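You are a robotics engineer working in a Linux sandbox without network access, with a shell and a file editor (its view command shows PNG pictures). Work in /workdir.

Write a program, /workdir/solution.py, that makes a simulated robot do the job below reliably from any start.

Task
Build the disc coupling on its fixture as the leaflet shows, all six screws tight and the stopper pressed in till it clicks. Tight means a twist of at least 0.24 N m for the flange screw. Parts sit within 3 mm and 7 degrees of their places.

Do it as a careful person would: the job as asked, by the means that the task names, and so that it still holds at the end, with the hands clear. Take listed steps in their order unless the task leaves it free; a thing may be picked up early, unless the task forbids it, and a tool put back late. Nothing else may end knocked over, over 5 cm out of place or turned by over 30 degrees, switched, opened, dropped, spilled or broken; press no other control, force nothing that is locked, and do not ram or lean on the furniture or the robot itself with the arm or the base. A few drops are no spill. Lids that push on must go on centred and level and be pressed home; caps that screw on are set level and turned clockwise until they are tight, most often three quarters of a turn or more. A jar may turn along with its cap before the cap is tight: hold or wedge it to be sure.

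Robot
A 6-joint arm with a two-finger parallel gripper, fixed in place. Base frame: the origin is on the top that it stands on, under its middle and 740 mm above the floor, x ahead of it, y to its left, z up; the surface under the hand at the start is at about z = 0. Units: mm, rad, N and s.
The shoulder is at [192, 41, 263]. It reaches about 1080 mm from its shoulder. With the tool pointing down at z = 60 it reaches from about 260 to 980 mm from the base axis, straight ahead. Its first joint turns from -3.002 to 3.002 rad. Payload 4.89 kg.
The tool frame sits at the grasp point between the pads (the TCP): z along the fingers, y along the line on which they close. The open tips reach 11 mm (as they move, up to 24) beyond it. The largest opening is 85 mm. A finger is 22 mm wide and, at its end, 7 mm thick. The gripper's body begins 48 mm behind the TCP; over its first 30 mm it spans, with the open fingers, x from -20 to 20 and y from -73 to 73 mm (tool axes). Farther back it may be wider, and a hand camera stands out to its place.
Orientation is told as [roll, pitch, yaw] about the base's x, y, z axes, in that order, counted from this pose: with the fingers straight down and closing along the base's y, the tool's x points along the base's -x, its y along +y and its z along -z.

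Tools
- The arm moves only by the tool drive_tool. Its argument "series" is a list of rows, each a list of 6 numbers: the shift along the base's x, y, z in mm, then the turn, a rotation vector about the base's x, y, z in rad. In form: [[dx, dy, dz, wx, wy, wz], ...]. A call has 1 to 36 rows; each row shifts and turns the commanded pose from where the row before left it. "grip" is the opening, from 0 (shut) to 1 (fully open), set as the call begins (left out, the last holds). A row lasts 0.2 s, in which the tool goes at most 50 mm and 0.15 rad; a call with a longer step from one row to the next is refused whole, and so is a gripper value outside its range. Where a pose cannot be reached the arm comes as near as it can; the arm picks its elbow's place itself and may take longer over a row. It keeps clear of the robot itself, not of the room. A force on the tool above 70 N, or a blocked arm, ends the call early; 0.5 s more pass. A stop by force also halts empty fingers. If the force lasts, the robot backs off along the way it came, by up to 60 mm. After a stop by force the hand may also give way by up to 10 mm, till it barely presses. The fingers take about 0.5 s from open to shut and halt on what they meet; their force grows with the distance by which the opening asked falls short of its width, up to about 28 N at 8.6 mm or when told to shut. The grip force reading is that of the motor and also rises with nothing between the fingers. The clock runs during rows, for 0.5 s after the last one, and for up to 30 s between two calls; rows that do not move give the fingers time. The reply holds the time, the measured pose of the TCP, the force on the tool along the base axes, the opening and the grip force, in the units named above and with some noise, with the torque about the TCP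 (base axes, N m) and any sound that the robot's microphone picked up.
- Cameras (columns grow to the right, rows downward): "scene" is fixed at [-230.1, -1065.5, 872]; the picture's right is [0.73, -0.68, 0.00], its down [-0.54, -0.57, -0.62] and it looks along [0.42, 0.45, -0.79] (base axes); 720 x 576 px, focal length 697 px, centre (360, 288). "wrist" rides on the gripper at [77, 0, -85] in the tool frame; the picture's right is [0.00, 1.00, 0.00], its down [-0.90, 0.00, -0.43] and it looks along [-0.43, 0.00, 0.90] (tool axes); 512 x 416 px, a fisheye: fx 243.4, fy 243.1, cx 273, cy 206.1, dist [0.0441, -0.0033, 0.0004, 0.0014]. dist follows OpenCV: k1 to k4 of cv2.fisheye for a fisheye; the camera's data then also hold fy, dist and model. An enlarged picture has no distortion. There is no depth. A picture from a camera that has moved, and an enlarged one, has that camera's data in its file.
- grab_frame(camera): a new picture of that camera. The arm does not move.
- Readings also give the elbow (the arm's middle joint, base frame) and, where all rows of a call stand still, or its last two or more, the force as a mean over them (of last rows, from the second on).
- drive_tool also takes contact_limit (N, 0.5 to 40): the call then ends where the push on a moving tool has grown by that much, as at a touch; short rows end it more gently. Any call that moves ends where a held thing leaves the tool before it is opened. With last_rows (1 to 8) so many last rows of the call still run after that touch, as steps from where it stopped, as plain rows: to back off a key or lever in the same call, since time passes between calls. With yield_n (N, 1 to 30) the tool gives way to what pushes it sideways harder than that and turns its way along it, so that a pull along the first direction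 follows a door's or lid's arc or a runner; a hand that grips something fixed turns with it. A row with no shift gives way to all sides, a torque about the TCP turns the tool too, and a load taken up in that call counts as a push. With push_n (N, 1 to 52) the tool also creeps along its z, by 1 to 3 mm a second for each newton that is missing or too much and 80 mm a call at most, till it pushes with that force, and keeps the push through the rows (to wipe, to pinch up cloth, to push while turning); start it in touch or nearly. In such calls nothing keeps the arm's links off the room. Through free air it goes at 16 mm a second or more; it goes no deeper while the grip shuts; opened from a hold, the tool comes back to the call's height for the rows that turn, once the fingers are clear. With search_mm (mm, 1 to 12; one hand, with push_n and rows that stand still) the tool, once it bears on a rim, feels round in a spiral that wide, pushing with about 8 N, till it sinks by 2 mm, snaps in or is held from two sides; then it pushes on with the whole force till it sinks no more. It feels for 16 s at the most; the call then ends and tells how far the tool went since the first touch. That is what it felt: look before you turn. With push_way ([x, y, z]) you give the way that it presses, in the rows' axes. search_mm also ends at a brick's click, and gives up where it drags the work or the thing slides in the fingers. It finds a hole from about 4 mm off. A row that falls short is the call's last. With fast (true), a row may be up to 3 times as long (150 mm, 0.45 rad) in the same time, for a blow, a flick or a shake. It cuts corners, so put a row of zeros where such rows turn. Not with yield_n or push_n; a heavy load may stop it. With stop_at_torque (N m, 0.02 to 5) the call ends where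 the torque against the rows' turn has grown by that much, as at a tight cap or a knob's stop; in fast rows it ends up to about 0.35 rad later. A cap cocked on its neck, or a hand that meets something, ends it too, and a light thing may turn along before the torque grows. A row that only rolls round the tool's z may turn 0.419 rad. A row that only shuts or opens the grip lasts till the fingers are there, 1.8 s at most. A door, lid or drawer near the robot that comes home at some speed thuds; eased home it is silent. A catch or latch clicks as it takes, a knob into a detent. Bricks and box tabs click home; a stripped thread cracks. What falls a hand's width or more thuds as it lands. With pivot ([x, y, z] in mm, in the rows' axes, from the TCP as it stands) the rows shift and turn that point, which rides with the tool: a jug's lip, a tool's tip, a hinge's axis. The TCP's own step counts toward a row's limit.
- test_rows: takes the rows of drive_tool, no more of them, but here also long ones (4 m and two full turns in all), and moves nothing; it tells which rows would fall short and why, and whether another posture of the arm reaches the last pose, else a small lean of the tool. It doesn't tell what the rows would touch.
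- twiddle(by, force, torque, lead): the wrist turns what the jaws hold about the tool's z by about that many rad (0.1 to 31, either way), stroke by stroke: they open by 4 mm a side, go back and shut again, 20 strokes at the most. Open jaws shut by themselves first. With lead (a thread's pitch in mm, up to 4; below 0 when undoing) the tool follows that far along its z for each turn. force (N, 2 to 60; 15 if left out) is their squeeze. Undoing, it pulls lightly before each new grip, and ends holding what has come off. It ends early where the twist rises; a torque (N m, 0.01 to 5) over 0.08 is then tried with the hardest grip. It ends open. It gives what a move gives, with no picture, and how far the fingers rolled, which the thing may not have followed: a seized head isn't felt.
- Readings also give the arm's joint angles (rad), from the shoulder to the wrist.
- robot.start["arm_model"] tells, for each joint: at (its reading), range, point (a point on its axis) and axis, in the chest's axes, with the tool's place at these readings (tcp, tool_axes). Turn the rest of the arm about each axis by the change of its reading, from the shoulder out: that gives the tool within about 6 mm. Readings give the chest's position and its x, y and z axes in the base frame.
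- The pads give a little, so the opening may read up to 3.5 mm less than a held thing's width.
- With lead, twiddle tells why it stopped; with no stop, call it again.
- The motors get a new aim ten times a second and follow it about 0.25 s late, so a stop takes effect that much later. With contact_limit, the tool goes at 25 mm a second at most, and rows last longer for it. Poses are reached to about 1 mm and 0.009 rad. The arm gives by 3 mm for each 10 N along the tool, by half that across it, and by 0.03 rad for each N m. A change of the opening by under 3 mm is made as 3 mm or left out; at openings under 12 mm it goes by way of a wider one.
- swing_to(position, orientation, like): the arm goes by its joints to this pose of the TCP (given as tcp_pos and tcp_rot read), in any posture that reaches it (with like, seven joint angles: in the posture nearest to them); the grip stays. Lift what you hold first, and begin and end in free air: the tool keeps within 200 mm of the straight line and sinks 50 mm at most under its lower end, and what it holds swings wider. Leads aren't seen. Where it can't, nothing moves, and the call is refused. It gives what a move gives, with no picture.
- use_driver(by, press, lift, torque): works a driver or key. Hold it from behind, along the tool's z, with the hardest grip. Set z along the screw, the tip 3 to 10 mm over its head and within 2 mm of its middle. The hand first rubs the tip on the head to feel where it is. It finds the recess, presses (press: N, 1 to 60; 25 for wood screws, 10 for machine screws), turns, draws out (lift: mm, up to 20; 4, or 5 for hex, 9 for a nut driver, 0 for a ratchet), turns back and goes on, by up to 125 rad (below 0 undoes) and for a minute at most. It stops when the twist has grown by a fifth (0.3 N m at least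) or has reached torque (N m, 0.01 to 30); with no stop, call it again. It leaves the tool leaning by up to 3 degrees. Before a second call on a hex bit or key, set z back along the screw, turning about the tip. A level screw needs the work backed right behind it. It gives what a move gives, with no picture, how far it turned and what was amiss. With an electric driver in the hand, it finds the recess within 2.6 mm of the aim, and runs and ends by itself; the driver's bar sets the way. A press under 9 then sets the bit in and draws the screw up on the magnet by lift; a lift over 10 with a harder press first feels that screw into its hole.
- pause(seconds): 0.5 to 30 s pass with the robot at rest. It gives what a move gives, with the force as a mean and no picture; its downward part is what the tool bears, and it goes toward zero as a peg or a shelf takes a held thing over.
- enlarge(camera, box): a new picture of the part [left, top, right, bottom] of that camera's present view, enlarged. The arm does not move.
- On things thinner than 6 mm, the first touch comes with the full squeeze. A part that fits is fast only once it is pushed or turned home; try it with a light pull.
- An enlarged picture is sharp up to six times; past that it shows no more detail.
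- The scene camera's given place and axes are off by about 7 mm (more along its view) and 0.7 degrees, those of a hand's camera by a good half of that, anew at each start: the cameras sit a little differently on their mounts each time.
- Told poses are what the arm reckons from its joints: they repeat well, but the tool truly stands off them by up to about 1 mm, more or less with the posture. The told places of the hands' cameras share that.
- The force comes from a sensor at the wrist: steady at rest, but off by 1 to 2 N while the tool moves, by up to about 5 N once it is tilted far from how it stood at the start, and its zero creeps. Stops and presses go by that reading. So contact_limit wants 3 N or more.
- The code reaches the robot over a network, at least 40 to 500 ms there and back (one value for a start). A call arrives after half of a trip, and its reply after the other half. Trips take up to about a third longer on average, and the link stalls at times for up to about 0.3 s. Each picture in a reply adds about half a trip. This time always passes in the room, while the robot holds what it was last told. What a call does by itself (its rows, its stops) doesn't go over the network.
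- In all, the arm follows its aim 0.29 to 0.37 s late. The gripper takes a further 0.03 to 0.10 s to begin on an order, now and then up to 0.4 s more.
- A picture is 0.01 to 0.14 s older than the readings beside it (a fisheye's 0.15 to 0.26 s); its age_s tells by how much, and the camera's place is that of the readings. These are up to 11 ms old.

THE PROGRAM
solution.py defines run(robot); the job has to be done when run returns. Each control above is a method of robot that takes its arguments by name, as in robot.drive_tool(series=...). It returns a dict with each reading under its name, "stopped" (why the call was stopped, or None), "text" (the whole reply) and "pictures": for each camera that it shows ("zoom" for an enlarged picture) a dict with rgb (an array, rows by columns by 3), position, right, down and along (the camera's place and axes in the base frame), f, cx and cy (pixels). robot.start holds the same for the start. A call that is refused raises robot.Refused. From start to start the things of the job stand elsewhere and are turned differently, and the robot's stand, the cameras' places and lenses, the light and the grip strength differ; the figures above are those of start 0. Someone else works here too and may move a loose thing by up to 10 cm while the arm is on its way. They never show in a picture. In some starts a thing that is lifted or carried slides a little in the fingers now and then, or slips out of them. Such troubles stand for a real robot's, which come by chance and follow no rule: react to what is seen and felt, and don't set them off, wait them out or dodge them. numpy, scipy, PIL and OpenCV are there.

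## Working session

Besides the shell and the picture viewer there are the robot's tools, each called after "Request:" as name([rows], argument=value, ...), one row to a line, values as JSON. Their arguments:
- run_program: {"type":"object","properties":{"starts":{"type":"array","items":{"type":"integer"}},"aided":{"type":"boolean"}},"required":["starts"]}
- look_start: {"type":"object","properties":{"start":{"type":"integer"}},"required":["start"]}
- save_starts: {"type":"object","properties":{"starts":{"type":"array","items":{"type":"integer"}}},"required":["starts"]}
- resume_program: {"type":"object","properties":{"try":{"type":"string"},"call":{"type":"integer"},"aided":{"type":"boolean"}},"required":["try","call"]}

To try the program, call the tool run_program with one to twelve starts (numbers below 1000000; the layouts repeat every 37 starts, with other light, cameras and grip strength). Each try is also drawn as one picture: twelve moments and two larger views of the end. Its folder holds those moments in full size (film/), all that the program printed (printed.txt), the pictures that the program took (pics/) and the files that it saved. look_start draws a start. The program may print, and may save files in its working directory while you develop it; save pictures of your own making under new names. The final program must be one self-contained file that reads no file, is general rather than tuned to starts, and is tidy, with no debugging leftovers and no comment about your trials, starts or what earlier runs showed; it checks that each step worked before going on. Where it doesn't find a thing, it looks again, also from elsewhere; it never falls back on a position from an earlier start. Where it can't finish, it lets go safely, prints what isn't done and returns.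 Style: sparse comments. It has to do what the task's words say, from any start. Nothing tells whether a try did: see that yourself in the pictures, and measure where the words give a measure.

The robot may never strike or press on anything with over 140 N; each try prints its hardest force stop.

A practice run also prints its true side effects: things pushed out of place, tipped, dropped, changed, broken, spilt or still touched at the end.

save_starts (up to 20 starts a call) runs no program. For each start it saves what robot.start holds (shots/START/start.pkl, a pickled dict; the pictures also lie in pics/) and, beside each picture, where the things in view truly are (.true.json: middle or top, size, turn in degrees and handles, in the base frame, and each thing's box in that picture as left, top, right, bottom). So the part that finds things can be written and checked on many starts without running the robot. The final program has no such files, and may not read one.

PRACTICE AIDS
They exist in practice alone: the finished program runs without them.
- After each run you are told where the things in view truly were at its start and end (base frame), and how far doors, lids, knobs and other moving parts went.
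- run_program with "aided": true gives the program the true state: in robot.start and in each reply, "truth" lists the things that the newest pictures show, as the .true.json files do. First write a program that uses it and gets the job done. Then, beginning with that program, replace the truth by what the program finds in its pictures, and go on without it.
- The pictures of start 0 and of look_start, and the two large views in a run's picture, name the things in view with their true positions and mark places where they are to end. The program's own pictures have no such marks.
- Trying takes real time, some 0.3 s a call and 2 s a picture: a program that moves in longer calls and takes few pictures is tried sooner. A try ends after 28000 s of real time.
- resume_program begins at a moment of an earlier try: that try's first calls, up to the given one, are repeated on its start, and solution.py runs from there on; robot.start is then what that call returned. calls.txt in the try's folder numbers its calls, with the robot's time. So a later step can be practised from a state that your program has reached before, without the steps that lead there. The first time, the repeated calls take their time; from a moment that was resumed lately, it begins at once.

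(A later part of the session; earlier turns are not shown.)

```bash
cd /workdir && cat src/c_vision.py src/d_arm.py
```

```text
# ---------------------------------------------------------------- pictures and model fitting

# How far, in pixels, each round of a fit looks for an edge.
FAR, CLOSE = (5, 4, 3, 2, 2, 1.5, 1.5), (8, 6, 5, 4, 3, 2, 2, 1.5, 1.5)


class View:
    """An enlarged wrist picture; mount is where the camera truly sits on the tool."""

    def __init__(self, picture, mount, width):
        self.rgb = np.ascontiguousarray(picture['rgb'][..., :3], np.uint8)
        self.size = np.array(self.rgb.shape[1::-1])
        self.f = float(picture['f'])
        self.centre = np.array([picture['cx'], picture['cy']], float)
        u, _, v = np.linalg.svd(np.column_stack([picture[k] for k in ('right', 'down', 'along')]))
        self.tool = frame(picture['position'], u @ v) @ inv(MOUNT)
        self.C, self.width = self.tool @ mount, width
        self.hand = Thing('hand', self.tool, hand_shape(width))
        self._maps = {}

    @property
    def eye(self):
        return self.C[:3, 3]

    def project(self, P):
        q = (np.asarray(P, float) - self.eye) @ self.C[:3, :3]
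        return q[..., :2] / np.maximum(q[..., 2:], 1e-3) * self.f + self.centre

    def inside(self, uv, margin=0):
        return ((uv >= margin) & (uv <= self.size - 1 - margin)).all(-1)

    def scale(self, point):
        """Pixels to the millimetre at a point."""
        return self.f / np.maximum((point - self.eye) @ self.C[:3, 2], 1.0)

    def hidden(self, P, blockers):
        hidden = np.zeros(len(P), bool)
        lifted = P + 0.8 * unit(self.eye - P)
        for thing in [*blockers, self.hand]:
            local = inv(thing.T)
            hidden |= thing.shape.hides(carry(local, lifted), carry(local, self.eye), 0.4 * (thing is self.hand))
        return hidden

    @cached_property
    def labels(self):
        """The colour class of each pixel, judged against the green mat."""
        L = np.log(cv2.GaussianBlur(self.rgb.astype(np.float32), (0, 0), 1.5) + 6)
        green, warm, value = L[..., 1] - (L[..., 0] + L[..., 2]) / 2, L[..., 0] - L[..., 2], L.mean(2)
        mat = (green > 0.11) & (green < 0.25) & (np.abs(warm) < 0.3)
        green0, warm0, value0 = (np.median(x[mat]) for x in (green, warm, value)) if mat.mean() > 0.03 \
            else (0.15, 0.0, np.median(value))
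        return np.select([(green < -0.25) & (warm > 0.3), warm > warm0 + 0.5, warm < warm0 - 0.5, value < value0 - 0.9,
                          (np.abs(green - green0) < 0.42 * green0) & (np.abs(warm - warm0) < 0.2)],
                         [RED, WARM, BLUE, DARK, MAT], GREY).astype(np.uint8)

    @cached_property
    def open_labels(self):
        """The labels without the part of the picture that the open fingers reach into."""
        v, u = np.mgrid[:self.size[1], :self.size[0]]
        a, b, c = MOUNT[:3, :3].T @ [1.0, 0.0, 0.66]
        return self.labels * (a * (u - self.centre[0]) + b * (v - self.centre[1]) + c * self.f > 0)

    def labels_at(self, P, blockers=()):
        uv = self.project(P)
        seen = self.inside(uv) & ~self.hidden(P, blockers)
        u, v = np.round(uv * seen[:, None]).astype(int).T
        return self.labels[v, u] * seen

    @cached_property
    def tone(self):
        """The picture with its darks stretched, so that edges count alike in light and shade."""
        return np.sqrt(cv2.GaussianBlur(self.rgb.astype(np.float32), (0, 0), 0.9) + 6) * 20

    def slopes(self):
        dx, dy = (cv2.Sobel(self.tone, cv2.CV_32F, *d, scale=0.125) for d in ((1, 0), (0, 1)))
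        return [(a * b).sum(2) for a, b in ((dx, dx), (dx, dy), (dy, dy))]

    @cached_property
    def grain(self):
        xx, _, yy = self.slopes()
        return max(2.0, 3.2 * float(np.sqrt(np.median(xx + yy))))

    def oriented(self, blur):
        """For eight directions, how near each pixel is to an edge that runs across it."""
        if blur not in self._maps:
            (xx, xy, yy), maps = self.slopes(), []
            for a in np.arange(8) * np.pi / 8:
                across = xx * float(np.cos(a) ** 2) + xy * float(np.sin(2 * a)) + yy * float(np.sin(a) ** 2)
                edge = cv2.blur(np.maximum(3 * across - 2 * (xx + yy), 0) / (xx + yy + self.grain ** 2), (3, 3))
                edge = cv2.dilate(edge, np.ones((2 * blur + 1,) * 2, np.uint8))
                maps.append((cv2.GaussianBlur(edge, (0, 0), 0.5 + 0.6 * blur) * 255).astype(np.uint8))
            self._maps[blur] = np.pad(np.stack(maps), ((0, 0), (1, 1), (1, 1)))
        return self._maps[blur]

    def edge_offsets(self, uv, normal, sigma):
        """For each point, the offset to the likeliest edge along its normal, and that edge's strength."""
        reach = int(3 * sigma) + 3
        s = np.arange(-reach, reach + 1)
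        along = normal[:, ::-1] * [-1, 1]
        Q = uv[:, None, None] + s[:, None, None] * normal[:, None, None] + \
            np.array([[-2.0], [0.0], [2.0]]) * along[:, None, None]
        profile = sample(self.tone, Q).mean(2)
        g = np.linalg.norm(profile[:, 2:] - profile[:, :-2], axis=2) / 2
        a, b, c = g[:, :-2], g[:, 1:-1], g[:, 2:]
        peak = (b > a) & (b >= c)
        offset = s[2:-2] + np.where(peak, 0.5 * (a - c) / np.minimum(a - 2 * b + c, -1e-6), 0)
        strength = peak * b ** 2 / (b ** 2 + (0.7 * self.grain) ** 2)
        liking = strength * np.sqrt(b / (b.max(1, keepdims=True) + 1e-6)) * np.exp(-0.5 * (offset / sigma) ** 2)
        best = np.arange(len(uv)), liking.argmax(1)
        return offset[best], strength[best]


def fisheye(q, dist):
    r = np.maximum(np.linalg.norm(q[..., :2], axis=-1, keepdims=True), 1e-9)
    t = np.arctan2(r, q[..., 2:])
    return q[..., :2] / r * t * (1 + sum(k * t ** (2 * i + 2) for i, k in enumerate(dist)))


def sample(image, uv):
    flat_uv = np.asarray(uv, np.float32).reshape(-1, 2)
    rows = -(-len(flat_uv) // 1024) or 1
    grid = np.resize(flat_uv if len(flat_uv) else np.zeros((1, 2), np.float32), (rows, 1024, 2))
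    out = cv2.remap(image, grid, None, cv2.INTER_LINEAR, borderMode=cv2.BORDER_REPLICATE)
    return out.reshape(rows * 1024, -1)[:len(flat_uv)].reshape(np.shape(uv)[:-1] + image.shape[2:])


def traced(view, shapes, T, blockers=()):
    """The visible edge points of things placed in frame T: world points, pixels, normals, weights."""
    found = []
    for thing in shapes:
        pose = T @ thing.T
        P, way, weight = thing.shape.outline(carry(inv(pose), view.eye))
        P, way = carry(pose, P), way @ pose[:3, :3].T
        uv = view.project(P)
        keep = view.inside(uv, 4)
        others = [Thing(o.kind, T @ o.T, o.shape) for o in shapes if o is not thing]
        keep[keep] = ~view.hidden(P[keep], others + list(blockers))
        along = unit(view.project(P[keep] + 0.1 * way[keep]) - uv[keep])
        found.append((P[keep], uv[keep], along[:, ::-1] * [-1, 1], weight[keep]))
    return [np.concatenate(part) for part in zip(*found)]


def model(kind):
    return [Thing(kind, np.eye(4))]


def search(view, shapes, poses, reach, blockers=(), blur=2, keep=1, ways=np.eye(3)[:2]):
    """Slides each pose along two ways within reach (mm); gives the best as (score, pose)."""
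    maps, found = view.oriented(blur), [(0.0, poses[0])]
    for T in poses:
        P, uv, normal, weight = traced(view, shapes, T, blockers)
        if len(P) < 12:
            continue
        middle = P.mean(0)
        every = max(1, len(P) // 160)
        P, uv, normal, weight = P[::every], uv[::every], normal[::every], weight[::every]
        step = 1.2 * blur / view.scale(middle)
        g = np.arange(-np.ceil(reach / step), np.ceil(reach / step) + 1) * step
        d = np.stack(np.meshgrid(g, g), -1).reshape(-1, 2)
        d = d[np.linalg.norm(d, axis=1) <= reach + step]
        slope = np.stack([view.project(P + e) - uv for e in ways])
        at = np.clip(uv + 1.5 + (d @ slope.reshape(2, -1)).reshape(len(d), -1, 2), 0, view.size + 1).astype(int)
        bins = np.round(np.arctan2(normal[:, 1], normal[:, 0]) * 8 / np.pi).astype(int) % 8
        score = maps[bins, at[..., 1], at[..., 0]] @ weight / (weight.sum() + 3) / 255
        k = score.argmax()
        found.append((float(score[k]), shifted(T, d[k] @ ways)))
    return sorted(found, key=lambda f: -f[0])[:keep]


def measured(view, shapes, T, blockers, sigma):
    """Edge points, their pixels' slopes to a shift, and the offsets, strengths and weights of the edges found."""
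    P, uv, normal, weight = traced(view, shapes, T, blockers)
    G = np.column_stack([((view.project(P + 0.01 * e) - uv) * normal).sum(1) / 0.01 for e in np.eye(3)])
    return (P, G, *view.edge_offsets(uv, normal, sigma), weight)


def solved(rows, prior, away, sigma):
    """One robust least-squares step, and the share of the outline that then lies on edges."""
    J, offset, strength, weight = (np.concatenate(part) for part in zip(*rows))
    d = np.zeros(len(away))
    for _ in range(4):
        w = weight * strength / (1 + ((offset - J @ d) / (0.6 * sigma)) ** 2) ** 2
        d = np.linalg.solve(J.T @ (J * w[:, None]) + prior, J.T @ (w * offset) - prior @ away)
    return d, float(weight @ (strength * (np.abs(offset - J @ d) < 2.0)) / (weight.sum() + 3))


def refine(views, shapes, T, loose, blockers=(), axes=np.eye(3), sigmas=CLOSE):
    """Fits the pose to the pictures' edges; loose is how far it may shift along and turn about the axes."""
    anchor = T
    stiffness = np.kron(np.eye(2), axes.T) / np.maximum(loose, 1e-5)[:, None]
    score = 0.0
    for sigma in sigmas:
        rows = [(np.hstack([G, np.cross(P - T[:3, 3], G)]), *rest)
                for P, G, *rest in (measured(view, shapes, T, blockers, sigma) for view in views)]
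        if sum(len(row[1]) for row in rows) < 12:
            return T, 0.0
        d, score = solved(rows, 6.0 * stiffness.T @ stiffness, gap(anchor, T), sigma)
        T = nudged(T, d)
    return T, score


def calibrated(mount, pad_views, sights, sigmas):
    """The camera's mount that best explains the finger pads and the (thing, views) pairs on the table."""
    loose = np.r_[[4.0] * 3, [0.008] * 3, [100.0, 100.0, 1.0] * len(sights)]
    for sigma in sigmas:
        pairs = [(view, -1, Thing('pads', view.tool, pad_shape(view.width))) for view in pad_views]
        pairs += [(view, k, thing) for k, (thing, views) in enumerate(sights) for view in views]
        rows = []
        for view, k, thing in pairs:
            view.C = view.tool @ mount
            P, G, offset, strength, weight = measured(view, [thing], np.eye(4), (), sigma)
            J, R = np.zeros((len(P), len(loose))), view.tool[:3, :3]
            J[:, :6] = -np.hstack([G @ R, np.cross(P - view.eye, G) @ R])
            if k >= 0:
                J[:, 6 + 3 * k:9 + 3 * k] = np.column_stack([G[:, :2], np.cross(P - thing.T[:3, 3], G)[:, 2]])
            rows.append((J, offset, strength, weight))
        away = np.r_[gap(MOUNT, mount), np.zeros(len(loose) - 6)]
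        d, score = solved(rows, np.diag(6.0 / loose ** 2), away, sigma)
        mount = nudged(mount, d[:6])
        for (thing, _), (x, y, yaw) in zip(sights, d[6:].reshape(-1, 3)):
            thing.T = nudged(thing.T, np.array([x, y, 0, 0, 0, yaw]))
    return mount, score


# ---------------------------------------------------------------- the arm

DOWN = np.diag([-1.0, 1.0, -1.0])
FIRST_AXIS = np.array([60.0, 0.0, 263.0])
UPPER_ARM, FOREARM, WRIST_OFFSET, WRIST_LINK, TOOL_LENGTH = 425.0, 392.0, 134.0, 100.0, 242.1
JOINT_LOW = np.array([-2.9, -1.5, 0.16, -1.05, 0.3, -2.98])
JOINT_HIGH = np.array([2.9, 1.85, 2.55, 4.6, 2.84, 2.98])


def solve_arm(T):
    """Joint angles (elbow up) and the centres of elbow and wrist joints, or None out of reach."""
    x, z = T[:3, 0], T[:3, 2]
    wrist = T[:3, 3] - TOOL_LENGTH * z
    w = wrist - FIRST_AXIS
    if np.hypot(w[0], w[1]) < 2 * WRIST_OFFSET:
        return None
    q1 = azimuth(w) - np.arcsin(WRIST_OFFSET / np.hypot(w[0], w[1]))
    out, side = heading(q1), heading(q1 + TAU / 4)
    link = unit(np.cross(z, side))
    far, high = (w - WRIST_LINK * link) @ out, (w - WRIST_LINK * link)[2]
    bend = (far ** 2 + high ** 2 - UPPER_ARM ** 2 - FOREARM ** 2) / (2 * UPPER_ARM * FOREARM)
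    if abs(bend) > 1:
        return None
    q3 = np.arccos(bend)
    q2 = np.arctan2(far, high) - np.arctan2(FOREARM * np.sin(q3), UPPER_ARM + FOREARM * bend)
    q4 = q2 + q3 + np.arctan2(link[2], link @ out)
    q5 = np.arccos(np.clip(z @ side, -1, 1))
    q6 = np.arctan2(np.cross(-link, x) @ z, -link @ x)
    elbow = FIRST_AXIS + UPPER_ARM * (np.sin(q2) * out + np.cos(q2) * UP)
    second = wrist - WRIST_LINK * link
    return np.array([q1, q2, q3, q4, q5, q6]), np.array([elbow, second - WRIST_OFFSET * side, second, wrist])


def allowed(q):
    """Within the joints' ranges, and with the elbow clear of the mast that stands behind the arm."""
    mast = np.interp(q[1], [0.48, 0.72, 0.85, 0.9, 0.95], [-1.87, -2.0, -2.12, -2.22, -2.9])
    return bool(((q > JOINT_LOW) & (q < JOINT_HIGH)).all() and q[0] > mast)


def reachable(T):
    found = solve_arm(T)
    return found is not None and allowed(found[0])


def rolled(T, a):
    return T @ frame([0, 0, 0], turn(UP * a))


def steps_between(A, B, step, twist):
    """Poses from A to B on a straight line, the last joint turning the way that its range allows."""
    d = B[:3, 3] - A[:3, 3]
    lean = turn_of(swing(A[:3, 2], B[:3, 2])) if angle(A[:3, 2], B[:3, 2]) > 1e-5 else np.zeros(3)
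    roll = yaw_of(inv(frame(B[:3, 3], turn(lean) @ A[:3, :3])) @ B)

    def at(t, roll):
        return rolled(frame(A[:3, 3] + t * d, turn(t * lean) @ A[:3, :3]), t * roll)
    joints = [solve_arm(at(t, roll)) for t in np.linspace(0, 1, 2 + int(abs(roll) * 2 + norm(d) / 150))]
    last = np.array([j[0][5] for j in joints if j is not None])
    if len(last) > 1:
        roll += TAU * round((last[-1] - np.unwrap(last)[-1]) / TAU)
    n = int(max(1, np.ceil(norm(d) / step), np.ceil(np.hypot(norm(lean), roll) / twist)))
    return [at(t, roll) for t in np.linspace(0, 1, n + 1)[1:]]


class Arm:
    """Rows move the commanded pose, so that pose (aim) is reckoned beside the measured one (T)."""

    def __init__(self, robot):
        self.robot = robot
        self.mount, self.heard = MOUNT, ''
        self.lens = robot.start['pictures']['wrist']
        self.read(robot.start)
        self.aim, self.agreed = self.T, 1

    def read(self, reply):
        self.reply = reply
        self.T = frame(reply['tcp_pos'], Rotation.from_euler('xyz', reply['tcp_rot']).as_matrix() @ DOWN)
        self.width = reply['width']
        self.force = np.array(reply.get('mean force', reply['contact_force']), float)
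        self.torque = np.array(reply['torque'], float)
        self.roll = reply['joint angles'][-1]
        self.heard += ' '.join(line for line in reply.get('text', '').split('\n') if 'click' in line)
        return reply

    def run(self, poses, free=False, **options):
        """One row to each pose. Gives True when all rows ran."""
        for k in range(0, len(poses), 36):
            rows, aim = [], self.aim
            for T in poses[k:k + 36]:
                row = gap(aim, T)
                row = np.r_[row[:3].round(1), row[3:].round(3)]
                rows.append([float(v) for v in row])
                aim = nudged(aim, row)
            reply = self.read(self.robot.drive_tool(series=rows, **options))
            options.pop('grip', None)
            self.aim, off = aim, gap(aim, self.T)
            short = reply['stopped'] or 'out of reach' in reply['text']
            if short or 'search_mm' in options:
                self.aim, self.agreed = self.T, 0
            elif 'push_n' in options:
                self.aim, self.agreed = shifted(aim, UP * off[2]), 0
            elif free:
                self.agreed = 1 if norm(off[:3]) > 1.6 or norm(off[3:]) > 0.015 else self.agreed + 1
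                self.aim = nudged(aim, off / min(self.agreed, 5))
            if short:
                return False
        return True

    def follow(self, poses, step=45.0, twist=0.14, rest=0, **options):
        path = [self.aim]
        for T in poses:
            path += steps_between(path[-1], T, step, twist)
        return self.run(path[1:] + path[-1:] * rest, **options)

    def grip(self, width, rest=3):
        self.run([self.aim] * rest, grip=float(np.clip(width / 85.1, 0, 1)))

    def zoom(self, points, margin=4.0):
        """An enlarged wrist picture that holds these points, or None if they are out of view."""
        q = carry(inv(self.T @ self.mount), points)
        lens = self.lens
        uv = fisheye(q, lens['dist']) * [lens['f'], lens['fy']] + [lens['cx'], lens['cy']]
        size = np.array(lens['rgb'].shape[1::-1])
        pad = margin * lens['f'] / np.linalg.norm(q, axis=1).min()
        middle, half = (uv.max(0) + uv.min(0)) / 2, max(np.ptp(uv, axis=0).max() / 2 + pad, 43)
        if not ((middle > 15) & (middle < size - 15)).all():
            return None
        return self.enlarge([*np.maximum(middle - half, 0), *np.minimum(middle + half, size)])

    def enlarge(self, box):
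        reply = self.robot.enlarge(camera='wrist', box=[int(round(v)) for v in box])
        return View(reply['pictures']['zoom'], self.mount, self.width)
```

```bash
cd /workdir && cat src/e_survey.py
```

```text
# ---------------------------------------------------------------- finding things

class Grid:
    """Square cells on the table, round the origin of frame T and along its axes."""

    def __init__(self, T, cell, half=750.0):
        self.cell, self.n = cell, int(2 * half / cell)
        self.T = T @ frame([-half, -half, -T[2, 3]])
        i, j = np.mgrid[:self.n, :self.n]
        self.points = carry(self.T, np.dstack([j, i, 0 * i]) * cell)

    def thrown(self, view, image, z):
        """The image as it lies on the level z."""
        lens = np.array([[view.f, 0, view.centre[0]], [0, view.f, view.centre[1]], [0, 0, 1]])
        plane = np.column_stack([self.T[:3, :2] * self.cell, self.T[:3, 3] + UP * z - view.eye])
        return cv2.warpPerspective(image, lens @ view.C[:3, :3].T @ plane, (self.n, self.n),
                                   flags=cv2.INTER_NEAREST | cv2.WARP_INVERSE_MAP)

    def mean(self, image, r0, r1):
        """The mean over a ring round each cell."""
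        k = int(r1 / self.cell)
        r = np.hypot(*np.mgrid[-k:k + 1, -k:k + 1]) * self.cell
        kernel = ((r >= r0) & (r <= r1)).astype(np.float32)
        return cv2.filter2D(image, -1, kernel / kernel.sum())

    def cell_of(self, P):
        return carry(inv(self.T), P)[:, :2] / self.cell

    def within(self, point, radius):
        return np.hypot(self.points[..., 0] - point[0], self.points[..., 1] - point[1]) < radius

    def footprint(self, thing, margin, levels=None):
        """The cells within margin of the thing at any of these levels."""
        near = self.within(thing.middle, thing.shape.radius + margin)
        levels = np.arange(0, thing.corners[:, 2].max() + 3, 6.0) if levels is None else np.array(levels)
        near[near] = (thing.distance(self.points[near] + levels[:, None, None] * UP) < margin).any(0)
        return near


# For each kind: colours, their level, a ring that shows them, a ring that does not, the turn that repeats it.
SIGNS = {'fixture': ((GREY, WARM), 9, (0, 50), (70, 95), TAU),
         'rack': ((WARM,), 23, (0, 42), (60, 90), TAU / 2),
         'holder': ((GREY, DARK, RED), 30, (0, 28), (45, 60), TAU / 4),
         'thick hub': ((GREY,), 14, (14, 44), (49, 58), TAU / 3),
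         'thin hub': ((BLUE,), 8, (14, 44), (49, 58), TAU / 3),
         'disc': ((GREY, DARK, WARM), 12, (24, 40), (0, 16), TAU / 3),
         'stopper': ((WARM,), 15, (0, 11), (16, 22), 0),
         'screw': ((DARK,), 8, (0, 7), (22, 30), TAU),
         'bush': ((GREY,), 11, (4, 9), (13, 18), 0)}
# How a small part lies on its side: the tilt of its axis, and a point on the axis with its height.
LYING = {'screw': (1.36, -3.0, 8.0), 'bush': (TAU / 4, 8.0, 9.5), 'stopper': (1.15, 10.0, 12.7)}


def lying(kind, point, head, tilt=None, rise=0.0):
    usual, along, height = LYING[kind]
    T = flat(point[0], point[1], height + rise, head) @ frame([0, 0, 0], turn([0, tilt or usual, 0]))
    return T @ frame(-along * UP)


def is_near_big(point, others):
    return any(t.distance(point[None])[0] < 24 for t in others if t.shape.radius > 30)


def rest_poses(kind, point, others):
    """Groups of poses in which a thing of this kind may rest at the point."""
    heads = np.arange(0, TAU, 0.2)
    if kind == 'screw':
        rests = [(None, 0)] + [(1.83, 1.5), (1.0, 6.0), (None, 9.0)] * is_near_big(point + UP * 6, others)
        return [[lying(kind, point, head, *rest) for head in heads] for rest in rests] + \
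            [[frame(point + UP * HEAD_TOP, DOWN)]]
    turns = np.arange(0, SIGNS[kind][4] or 0.01, 0.08)
    groups = [[flat(point[0], point[1], 0, a) for a in turns]]
    if kind in LYING:
        groups.append([lying(kind, point, head) for head in heads])
    if kind == 'stopper':
        groups.append([frame(point + UP * 18, DOWN)])
    return groups


def likeness(views, thing, others):
    """1 where the thing's marks have its colour and, for a small one, the mat shows round it; else less."""
    def share(P, colours):
        seen = np.concatenate([view.labels_at(P, [thing, *others]) for view in views])
        return (np.isin(seen, colours).sum() + 0.5) / ((seen > 0).sum() + 1)
    like = min(1.0, 0.1 + 1.6 * share(carry(thing.T, thing.shape.marks), [thing.shape.colour]))
    if thing.shape.radius < 30 and thing.middle[2] < 20:
        r = thing.shape.radius + 8
        P = thing.middle + np.stack(np.meshgrid(*[np.linspace(-r, r, 17)] * 2, [0]), -1).reshape(-1, 3)
        like *= min(1.0, 0.3 + share(P[np.abs(thing.distance(P) - 7) < 3.5] * [1, 1, 0], [MAT]))
    return like


def best_views(views, point, radius, count):
    """The views that show a place best, each from another spot."""
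    rated, chosen = [], []
    for view in views:
        P = point + ring(radius, 0, 8)
        share = view.inside(view.project(P), 3)
        share = (share & ~view.hidden(P, ())).mean() if share.any() else 0
        if share > 0.45:
            rated.append((share ** 3 * min(view.scale(point), 2.0) * unit(view.eye - point)[2] ** 3, view))
    for _, view in sorted(rated, key=lambda r: -r[0]):
        if all(norm(view.eye - other.eye) > 20 for other in chosen):
            chosen.append(view)
    return chosen[:count]


def fitted(views, kind, poses, reach, others, loose, keep=3):
    """The best fit of edges and colours that starts from these poses, as (score, thing)."""
    fits, near = [], views[0].scale(poses[0][:3, 3]) > 3.5
    for _, T in search(views[0], model(kind), poses, reach, others, 5 if near else 2 + (reach > 15), keep):
        T, score = refine(views, model(kind), T, np.array(loose), others, sigmas=CLOSE if near else FAR)
        fits.append((score * likeness(views, Thing(kind, T), others), Thing(kind, T)))
    return max(fits, key=lambda fit: fit[0])


def best_rest(views, kind, point, others):
    """The likeliest way in which a thing of this kind rests near the point, the usual way tried first."""
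    best = (-1.0, None)
    for k, poses in enumerate(rest_poses(kind, point, others)):
        give = 0.12 if kind == 'screw' and k else 0.003
        loose = [9, 9, 0.3 + 15 * give, give, give, 0.3]
        score, thing = fitted(views, kind, poses, 6 + 0.35 * SIGNS[kind][2][1], others, loose)
        best = max(best, (score - (0.05 if kind == 'screw' else 0.12) * (k > 0), thing), key=lambda fit: fit[0])
        if best[0] > (0.85 if kind == 'screw' else 0.68):
            break
    return best


def beside(point, things, reach=110):
    return [t for t in things if t.distance(point[None])[0] < reach]


def clash(a, b):
    if a.kind == b.kind:
        return norm(a.middle - b.middle) < 14
    return not {a.kind, b.kind} & {'key', 'rack'} and b.distance(a.middle[None])[0] < 1


def find(kind, views, grid, known, count, odds):
    """Things of a kind beside those that are known, the best first; odds weighs each cell of the grid."""
    if kind == 'key':
        return find_key(views, grid, known, odds)
    colours, level, inner, outer, _ = SIGNS[kind]
    labels = np.array([grid.thrown(view, view.open_labels, level) for view in views])
    share = (np.isin(labels, colours).sum(0) / np.maximum((labels > 0).sum(0), 1)).astype(np.float32)
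    for thing in known:
        if kind != 'screw' or thing.kind != 'fixture':
            share[grid.footprint(thing, 1.5, [min(level, thing.corners[:, 2].max() - 1)])] = 0
    response = (grid.mean(share, *inner) - grid.mean(share, *outer)) * odds
    found = []

    def keep(score, thing):
        score *= sample(odds, grid.cell_of(thing.middle[None]))[0]
        if score > 0.36 and not any(clash(thing, other) for other in known):
            rivals = [fit for fit in found if clash(thing, fit[1])]
            if all(score > fit[0] for fit in rivals):
                found[:] = [fit for fit in found if fit not in rivals] + [(score, thing)]
    for rack in [t for t in known if t.kind == 'rack' and kind == 'screw']:
        for hole in carry(rack.T, RACK_HOLES):
            chosen = best_views(views, hole, 20, 3)
            if chosen:
                keep(*fitted(chosen, kind, [frame(hole + UP * 10)], 3, beside(hole, known), [2, 2, 2, .05, .05, 1e-3]))
    for _ in range(2 * count + (6 if inner[1] < 20 else 2)):
        at = np.unravel_index(response.argmax(), response.shape)
        if response[at] < 0.15 or sum(score > 0.75 for score, _ in found) >= count:
            break
        point = grid.points[at]
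        response[grid.within(point, max(inner[1] + 4, 18))] = 0
        chosen = best_views(views, point + UP * level, inner[1] + 14, 3)
        if chosen:
            keep(*best_rest(chosen, kind, point, beside(point, known)))
    return sorted(found, key=lambda fit: -fit[0])[:count]


def red_patch(view, point):
    """The red pixels near a point."""
    red = cv2.morphologyEx((view.labels == RED).astype(np.uint8), cv2.MORPH_OPEN, np.ones((3, 3), np.uint8))
    uv = np.argwhere(red)[:, ::-1]
    return uv[np.linalg.norm(uv - view.project(point), axis=1) < 85 * view.scale(point)]


def key_misfit(view, patch, R, tips):
    """For many poses of the key: how ill the handle fills the red patch, and the shaft is other than dark."""
    (balls, r), ways = SHAPES['key'].cushions[0], ring(1, 0, 16)[:, :2].T
    P = balls @ R.transpose(0, 2, 1) + tips[:, None]
    scale = view.scale(P)[..., None]
    off = ((view.project(P) @ ways + r * scale).max(1) - (patch @ ways).max(0)) / scale.mean(1)
    uv = view.project(tips[:, None] + R[:, None, :, 2] * np.arange(4, 80, 8)[:, None])
    u, v = np.clip(uv.round().astype(int), 0, view.size - 1).T
    pale = ~np.isin(view.labels[v, u].T, (DARK, RED)) & view.inside(uv)
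    return np.log1p(np.abs(off)).mean(1) + 0.8 * pale.mean(1)


def key_fit(views, T, along, spread, others, axes=np.eye(3)):
    """The key's pose as (score, thing), sought within a spread of shifts and turns about a place on its axis."""
    patches = [(view, red_patch(view, carry(T, UP * KEY_GRIP))) for view in views]
    patches = [(view, patch) for view, patch in patches if len(patch) > 150]
    chance, spread, d = np.random.default_rng(0), np.array(spread), np.zeros((1, 6))
    pivot = T @ frame(UP * along)
    for share in (1, 1, 0.5, 0.25, 0.12, 0.06, 0.03):
        d = np.vstack([d, chance.choice(d, 3000) * (share < 1) + chance.normal(size=(3000, 6)) * spread * share])
        R = Rotation.from_rotvec(d[:, 3:] @ axes.T).as_matrix() @ T[:3, :3]
        tips = pivot[:3, 3] + d[:, :3] @ axes.T - R[:, :, 2] * along
        cost = sum(key_misfit(*seen, R, tips) for seen in patches) + 0.1 * np.maximum(-tips[:, 2], 0)
        d = d[np.argsort(cost + 0.004 * ((d / spread) ** 2).sum(1))[:30]]
    shapes, fits = [Thing('key', frame(-UP * along))], []
    for start, give in ((pivot, 0.007), (nudged(pivot, (d[0].reshape(2, 3) @ axes.T).ravel()), 0.1)):
        T, score = refine(views, shapes, start, np.minimum(spread, [3, 3, 3, give, give, 0.1]), others, axes, FAR)
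        key = Thing('key', T @ shapes[0].T)
        fits.append((score * likeness(views, key, others), key))
    return fits[1] if fits[1][0] > fits[0][0] + 0.03 else fits[0]


def key_rest(views, point, others):
    """The best of all poses of the key that have its handle near the point."""
    view = views[0]
    ray = view.C[:3, :3] @ np.r_[red_patch(view, point).mean(0) - view.centre, view.f]
    point = view.eye + ray * (point - view.eye)[2] / ray[2]
    fits = [key_fit(views, frame(point - UP * KEY_GRIP), KEY_GRIP, [3, 3, 30, 1, 1, 1], others, swing(UP, -ray))]
    for a in np.arange(4) * TAU / 4:
        T = fits[0][1].T @ frame(UP * KEY_GRIP, turn([a, 0, 0])) @ frame(-UP * KEY_GRIP)
        fits.append(key_fit(views, T, KEY_GRIP, [2, 2, 6, 0.15, 0.15, 0.15], others))
    return max(fits, key=lambda fit: fit[0])


def find_key(views, grid, known, odds):
    """The key, where pictures from two spots or more agree on something red."""
    signs = [np.select([view.open_labels == RED, view.open_labels > 0], [1, -1]).astype(np.float32) for view in views]
    levels, found = np.arange(12, 110, 15.0), []
    votes = np.array([grid.mean(sum(grid.thrown(*seen, z) for seen in zip(views, signs)), 0, 6) * odds for z in levels])
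    for _ in range(3):
        k, *at = np.unravel_index(votes.argmax(), votes.shape)
        point = grid.points[tuple(at)] + UP * levels[k]
        chosen = [view for view in best_views(views, point, 60, 3) if len(red_patch(view, point)) > 150]
        if votes.max() > 0.6 and len(chosen) > 1:
            score, key = key_rest(chosen, point, beside(point, known))
            if score > 0.6 and sample(odds, grid.cell_of(carry(key.T, UP[None] * KEY_GRIP)))[0] > 0:
                found.append((score, key))
        votes[:, grid.within(point, 90)] = 0
    return sorted(found, key=lambda fit: -fit[0])[:1]


LEVELS = np.array([10.0, 20.0, 35.0, 60.0, 100.0, 140.0, 200.0, 280.0])


def heights_seen(views, grid):
    """For each cell, the lowest level at which some picture looks through it onto the mat."""
    mats = [cv2.erode((view.labels == MAT).astype(np.uint8), np.ones((7, 7), np.uint8)) for view in views]
    height = np.full((grid.n, grid.n), LEVELS[-1])
    for z in np.r_[LEVELS[-2::-1], 0]:
        height[sum(grid.thrown(view, mat, z) for view, mat in zip(views, mats)) > 0] = z
    return height


def find_leaflet(height, grid):
    """The board that leans back behind the fixture; the grid's x points to the front."""
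    mid = grid.n // 2
    edge = mid - int(np.median((height[mid - 15:mid + 15, mid::-1] == LEVELS[-1]).argmax(1)))
    runs = ndimage.label(height[:, edge - 2] > 0)[0]
    rows = np.flatnonzero(runs == np.median(runs[mid - 15:mid + 15]))
    shape, half = Shape(), (np.ptp(rows) + 1) * grid.cell / 2
    shape.prism(rectangle(half, 150, (0, 150)), -70, 0, (half, 150), (0, 150))
    foot = np.array([edge + 0.5, rows.mean(), 0]) * grid.cell
    return Thing('leaflet', grid.T @ frame(foot, turn([0, -0.49, 0]) @ np.eye(3)[[2, 0, 1]]), shape.close())
```

```bash
cd /workdir && cat src/f_plan.py
```

```text
# ---------------------------------------------------------------- planning

BLOCKED = 100.0
TURNS = np.arange(24) * TAU / 24

# For each kind: its width in the jaws and their opening, the grasp's place on its axis,
# the least and the greatest depth of that place in the pads, and how far the tips may sink below it.
GRASPS = {'thick hub': (36.0, 60.0, 21.5, 0.0, 6.0, 6.0), 'thin hub': (36.0, 60.0, 21.5, 0.0, 6.0, 6.0),
          'disc': (82.8, 85.1, 7.0, 0.0, 3.0, 3.0), 'bush': (19.0, 34.0, 7.5, 0.0, 3.0, 3.0),
          'stopper': (26.0, 42.0, 12.5, 0.0, 3.0, 3.0), 'screw': (18.0, 32.0, 0.75, 3.5, 5.0, 9.0)}
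TIP_HEIGHT = 1.4

Grip = namedtuple('Grip', 'tool width opening cost')
Plan = namedtuple('Plan', 'cost thing grip target', defaults=(BLOCKED, None, None, None))


def upright_tool(point, yaw):
    return frame(point, turn(UP * yaw) @ DOWN)


def lean_of(tool):
    return angle(tool[:3, 2], -UP)


def lean_cost(lean):
    return 10 * lean ** 2 + 6 * lean


def grip_at(point, closing, lean, width, opening, least, most, sink):
    """The hand closes along a line through the point and leans about that line, its lowest corner kept up."""
    z = turn(closing * lean) @ unit(closing * closing[2] - UP)
    x = np.cross(closing, z)
    sink = min(sink, point[2] - TIP_HEIGHT - abs(closing[2]) * (opening / 2 + 6.6))
    inset = np.clip((sink + least * z[2]) / max(abs(x[2]), 1e-3), 3.5, 11)
    depth = np.clip((sink - inset * abs(x[2])) / -z[2], 0.7 * least, most)
    tool = frame(point + x * np.sign(x[2]) * (11 - inset) - z * (tip_reach(width) - depth),
                 np.column_stack([x, closing, z]))
    oblique = max(0.8 - unit(carry(tool, MOUNT[:3, 3]) - point)[2], 0)
    return Grip(tool, width, opening, lean_cost(lean_of(tool)) + 8 * oblique + 25 * abs(closing[2]))


def tip_shows(hold):
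    """True if the camera sees past the handle to the tip of a key that is held like this."""
    eye = carry(inv(hold), MOUNT[:3, 3])
    return not SHAPES['key'].hides((3.1 * unit(eye * [1, 1, 0]) + UP * 4)[None], eye, 0.0)[0]


def key_grips(key):
    """By the handle's sides or else by its ends, the leans counted from straight behind."""
    point, (x, y, z), found = carry(key.T, UP * KEY_GRIP), key.T[:3, :3].T, []
    by_sides = (16.0, 34.0, 12.0, 28.5 if z[2] > 0.8 else 17.0, 40.0)
    for closing, sizes, extra in ((y, by_sides, 0), (x, (72.0, 85.1, 3.0, 10.0, 40.0), 12)):
        for way in (closing, -closing) if abs(closing[2]) < 0.72 else ():
            down = unit(way * way[2] - UP)
            leans = np.arctan2(np.cross(z, down) @ way, -z @ down) + np.arange(-22, 23) * 0.113
            for grip in (grip_at(point, way, lean, *sizes) for lean in leans[np.abs(leans) < 1.15]):
                found.append(grip._replace(cost=grip.cost + extra + 3 * (not tip_shows(inv(grip.tool) @ key.T))))
    return sorted(found, key=lambda grip: grip.cost)


def grips(thing, makeshift=False):
    """All ways to take hold of a thing, the plainest first; makeshift ones serve only to move it aside."""
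    if thing.kind == 'key':
        return key_grips(thing)
    width, opening, along, least, most, sink = GRASPS[thing.kind]
    point, axis = carry(thing.T, UP * along), thing.T[:3, 2]
    ways, leans = [heading(a) for a in TURNS], np.arange(-6, 7) * 0.17
    if thing.kind == 'disc':
        ways = [heading(yaw_of(thing.T) + TAU / 4 + a) for a in TURNS[::4]]
    elif abs(axis[2]) < 0.8:
        across, leans = unit(np.cross(UP, axis)), np.arange(-10, 11) * 0.113
        ways = [side * turn(axis * roll) @ across for side in (1, -1) for roll in (0, 0.11, -0.11)]
        least, sink = max(least, 1.5), 9.0

    def family(extra, point, ways, *sizes):
        found = [grip_at(point, way, lean, *sizes) for way in ways for lean in leans]
        return [grip._replace(cost=grip.cost + extra) for grip in found]
    found = family(0, point, ways, width, opening, least, most, sink)
    if thing.kind in LYING:
        found += family(6, point, ways, width, width + 6, least, most, sink)
    if makeshift and thing.kind == 'screw' and abs(axis[2]) < 0.8:
        for along in (-15, -21):
            by_shank = family(10, carry(thing.T, UP * along), ways[::3], 7.6, 17.0, 2.0, 3.5, 4.5)
            found += [grip for grip in by_shank if grip.tool[:3, 2] @ axis > -0.17]
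        if axis[2] > 0:
            ends = [side * unit(axis * [1, 1, 0]) for side in (1, -1)]
            found += family(12, thing.middle * [1, 1, 0] + UP * 5.5, ends, 35.3, 50.0, 1.0, 4.0, 9.0)
    return sorted(found, key=lambda grip: grip.cost)


def release_width(width):
    return min(width + 11, 85.1)


@lru_cache(None)
def body_cloud(kind):
    shape = SHAPES[kind]
    lines = [np.linspace(a, b, 2 + int((b - a) / 14)) for a, b in zip(shape.lo, shape.hi)]
    P = np.stack(np.meshgrid(*lines), -1).reshape(-1, 3)
    return P[shape.distance(P) < 8]


def within_reach(T):
    """The pose itself or, if it is too far out, the nearest towards the arm's base."""
    inward = unit((FIRST_AXIS - T[:3, 3]) * [1, 1, 0])
    return next((P for P in (shifted(T, inward * d) for d in range(0, 200, 8)) if reachable(P)), T)


class Room:
    """The things that are known, and a map of heights for all else."""

    def __init__(self, grid, height, things):
        self.grid, self.things, self.banned = grid, things, []
        self.leaflet = find_leaflet(height, grid)
        height[grid.footprint(self.leaflet, 20, np.arange(0, 260, 20.0))] = 0
        front = np.flatnonzero((height == 0).sum(0) > 20).max()
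        height[:, front - 3:] = 0
        self.height = height
        self.update()

    def update(self):
        for thing in self.things:
            self.height[self.grid.footprint(thing, 10 + 0.45 * thing.corners[:, 2].max())] = 0
        height = np.maximum(self.height, 140 * ndimage.binary_opening(self.height > 0, np.ones((6, 6))))
        self.maps = np.dstack([ndimage.distance_transform_edt(height <= z) * self.grid.cell
                               for z in np.r_[0, LEVELS[:-1]]]).astype(np.float32)

    def unknown(self, P):
        """How far each point is from all that the map holds."""
        i, j = np.clip(self.grid.cell_of(P).round().astype(int), 0, self.grid.n - 1).T
        return np.hypot(self.maps[j, i], np.maximum(P[:, 2:] - LEVELS, 0)).min(1)

    def crowding(self, P, rooms, skip=(), floor=0.0):
        """A cost for how near the points come to anything: BLOCKED or more if they lack their room."""
        low = (P[:, 2] - rooms).min() - floor
        spares = [max((self.unknown(P) - rooms).min() - 6, -5)] + [low] * int(low < 0)
        lo, hi = (P - rooms[:, None]).min(0), (P + rooms[:, None]).max(0)
        for thing in [*self.things, self.leaflet]:
            middle, reach = thing.middle, thing.shape.radius + 6
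            if thing not in skip and (middle > lo - reach).all() and (middle < hi + reach).all():
                near = ((P - middle) ** 2).sum(1) < (rooms + reach) ** 2
                if near.any():
                    spares.append((thing.distance(P[near]) - rooms[near]).min())
        spares = np.array(spares)
        return float((0.15 * np.clip(6 - spares, 0, 6) ** 2 + (spares < 0) * (BLOCKED - 10 * spares)).sum())

    def robot_cloud(self, tool, width, joints):
        P, rooms = hand_cloud(round(width))
        links = np.vstack([np.linspace(joints[0], joints[1], 6), joints[2:]])
        return np.vstack([carry(tool, P), links]), np.r_[rooms, np.full(len(links), 60.0)]

    def pose_cost(self, tool, widths, skip, rise):
        """What it costs to stand at a pose that is entered from above, and the last joint's angle there."""
        found, top = solve_arm(tool), shifted(tool, UP * rise)
        if found is None or not allowed(found[0]) or not reachable(top) or abs(found[0][5]) > 2.85:
            return 3 * BLOCKED, 0.0
        if found[0][0] < -1.8 and not reachable(shifted(tool, UP * (rise + 60))):
            return 3 * BLOCKED, 0.0
        cost = 6.0 * (not reachable(shifted(top, 14 * unit((tool[:3, 3] - FIRST_AXIS) * [1, 1, 0]))))
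        cost += 12.0 * sum(norm(gap(T, tool) * [1, 1, 1, 40, 40, 40]) < 14 for T in self.banned)
        for width in widths:
            if cost < BLOCKED:
                cost += self.crowding(*self.robot_cloud(tool, width, found[1]), skip)
        return cost, found[0][5]

    def grip_cost(self, thing, grip, skip=()):
        cost, roll = self.pose_cost(grip.tool, (grip.width, grip.opening), (thing, *skip), hover_of(thing.kind) + 8)
        return cost + grip.cost, roll

    def can_grip(self, thing, skip=()):
        return any(self.grip_cost(thing, grip, skip)[0] < BLOCKED for grip in grips(thing, True))

    def dragging(self, thing):
        """The best pose for the shut finger tips on top of a thing and the way to draw it, or None."""
        P = carry(thing.T, thing.shape.edges[:, :3])
        crown, best = P[P[:, 2] > P[:, 2].max() - 0.4].mean(0), (BLOCKED / 2, None)
        others = [t for t in self.things if t is not thing] + [self.leaflet]
        for way in map(heading, TURNS):
            ahead = (crown * [1, 1, 0] + UP * 6 + way * 18)[None]
            clear = min(30.0, self.unknown(ahead)[0], *(t.distance(ahead)[0] for t in others))
            jam = max(0.0, *(-t.distance(P + way * 10).min() for t in others))
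            for side in (way, -way):
                tool = upright_tool(crown - 7 * way + UP * tip_reach(0), azimuth(side))
                cost = max(self.pose_cost(shifted(tool, way * s), (0,), (thing,), 40)[0] for s in (0, 24))
                best = min(best, (cost + 5 * jam - 2 * clear, (tool, way * 24)), key=lambda choice: choice[0])
        return best[1]

    def placing(self, thing, hold, width, targets, roll, bound=BLOCKED, memory=None):
        """The best target for a thing held like this, as (cost, pose); earlier targets are preferred."""
        best, memory = (bound, None), {} if memory is None else memory
        for T in targets:
            tool = T @ inv(hold)
            cost = lean_cost(lean_of(tool)) + 0.5 * max(T[2, 3] - targets[0][2, 3], 0) * (thing.kind != 'key')
            if cost < best[0]:
                name = (tool[:3] * [30, 30, 30, 1.5]).round().astype(int).tobytes()
                if name not in memory:
                    memory[name] = self.pose_cost(tool, (width, release_width(width)), (thing,), 48)
                cost += memory[name][0] + 0.25 * abs(memory[name][1] - roll)
                best = min(best, (cost, T), key=lambda choice: choice[0])
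        return best

    def plan(self, things, targets, roll, skip=(), makeshift=False):
        """The best way to bring one of these things to one of the targets; its thing is None if there is none."""
        best, memory, choices = Plan(), {}, []
        ups = np.array([T[2, :3] for T in targets])
        for thing in things:
            bound = BLOCKED
            for grip in grips(thing, makeshift):
                turned = np.arccos(np.clip((ups @ (-grip.tool[:3, 2] @ thing.T[:3, :3])).max(), -1, 1))
                least = lean_cost(turned)
                if turned < (1.2 if makeshift else 0.95) and grip.cost + least < bound:
                    cost, grip_roll = self.grip_cost(thing, grip, skip)
                    cost += 0.25 * abs(grip_roll - roll)
                    bound = min(bound, cost + least + 25)
                    choices.append((cost + least, cost, grip_roll, thing, grip))
        for least, cost, grip_roll, thing, grip in sorted(choices, key=lambda choice: choice[0]):
            if least < best.cost:
                more, T = self.placing(thing, inv(grip.tool) @ thing.T, grip.width, targets, grip_roll,
                                       best.cost - cost, memory)
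                best = best if T is None else Plan(cost + more, thing, grip, T)
        return best

    def handy(self, thing, poses, targets, count):
        """Those of the poses from which the thing could best go on to one of the targets."""
        was, rated = thing.T, []
        for thing.T in poses:
            rated.append((self.plan([thing], targets, 0.0).cost, thing.T))
        thing.T = was
        return [T for cost, T in sorted(rated, key=lambda r: r[0])[:count] if cost < BLOCKED]

    def free_spots(self, thing, count):
        """Open places on the table, in easy reach and apart from each other."""
        P = self.grid.points[::4, ::4].reshape(-1, 3)
        far = np.linalg.norm((P - FIRST_AXIS)[:, :2], axis=1)
        P = P[(far > 520) & (far < 750) & (self.height[::4, ::4].ravel() == 0)]
        P = P[np.abs(carry(inv(self.things[0].T), P)[:, :2]).max(1) < 270]
        clear = np.min([self.unknown(P)] + [t.distance(P + UP * 6) - 30 * (t.shape.radius > 75)
                                            for t in [*self.things, self.leaflet] if t is not thing], axis=0)
        worth = np.minimum(clear, 75 + thing.shape.radius) - 0.03 * np.linalg.norm(P - thing.middle, axis=1)
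        spots = []
        for k in np.argsort(-worth):
            if len(spots) < count and clear[k] > thing.shape.radius + 12 and all(norm(P[k] - p) > 70 for p in spots):
                spots.append(P[k])
        return spots

    def way_cost(self, corners, width, load, hold, bound):
        cargo = carry(hold, body_cloud(load.kind)) if load else np.zeros((0, 3))
        poses = corners[:1] + [T for a, b in zip(corners, corners[1:]) for T in steps_between(a, b, 24, 0.2)]
        worst = 0.0
        for T in poses:
            found = solve_arm(T)
            if found is None or not allowed(found[0]):
                worst = max(worst, 1.5 * BLOCKED)
            if found is not None:
                P, rooms = self.robot_cloud(T, width, found[1])
                worst = max(worst, self.crowding(np.vstack([P, carry(T, cargo)]),
                                                 np.r_[rooms, np.zeros(len(cargo))] + 10, (load,), 26))
            if worst >= bound:
                break
        return worst

    def route(self, start, goal, width, load=None, hold=None):
        """Corners of the lowest way that is clear: up, across and down, perhaps by way of an upright pose."""
        best = (np.inf, None)
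        for level, detour in [(z, 0) for z in (0, 70, 90, 110, 135, 165, 200)] + \
                [(z, k) for z in (135, 200, 260, 340) for k in (0, 1, 2, 3)]:
            a, b = (within_reach(shifted(T, UP * max(level - T[2, 3], 0))) for T in (start, goal))
            middle = 0.3 * (a[:3, 3] + b[:3, 3]) + 0.4 * (self.things[0].middle * [1, 1, 0] + UP * max(level, a[2, 3]))
            righted = [within_reach(frame(middle, swing(T[:3, 2], -UP) @ T[:3, :3])) for T in (a, b)]
            corners = [a, *([], righted[:1], righted[1:], righted)[detour], b]
            best = min(best, (self.way_cost(corners, width, load, hold, best[0]), corners), key=lambda way: way[0])
            if best[0] < BLOCKED:
                break
        return best[1] + [goal]


def hover_of(kind):
    return 55.0 if kind == 'key' else 38.0
```

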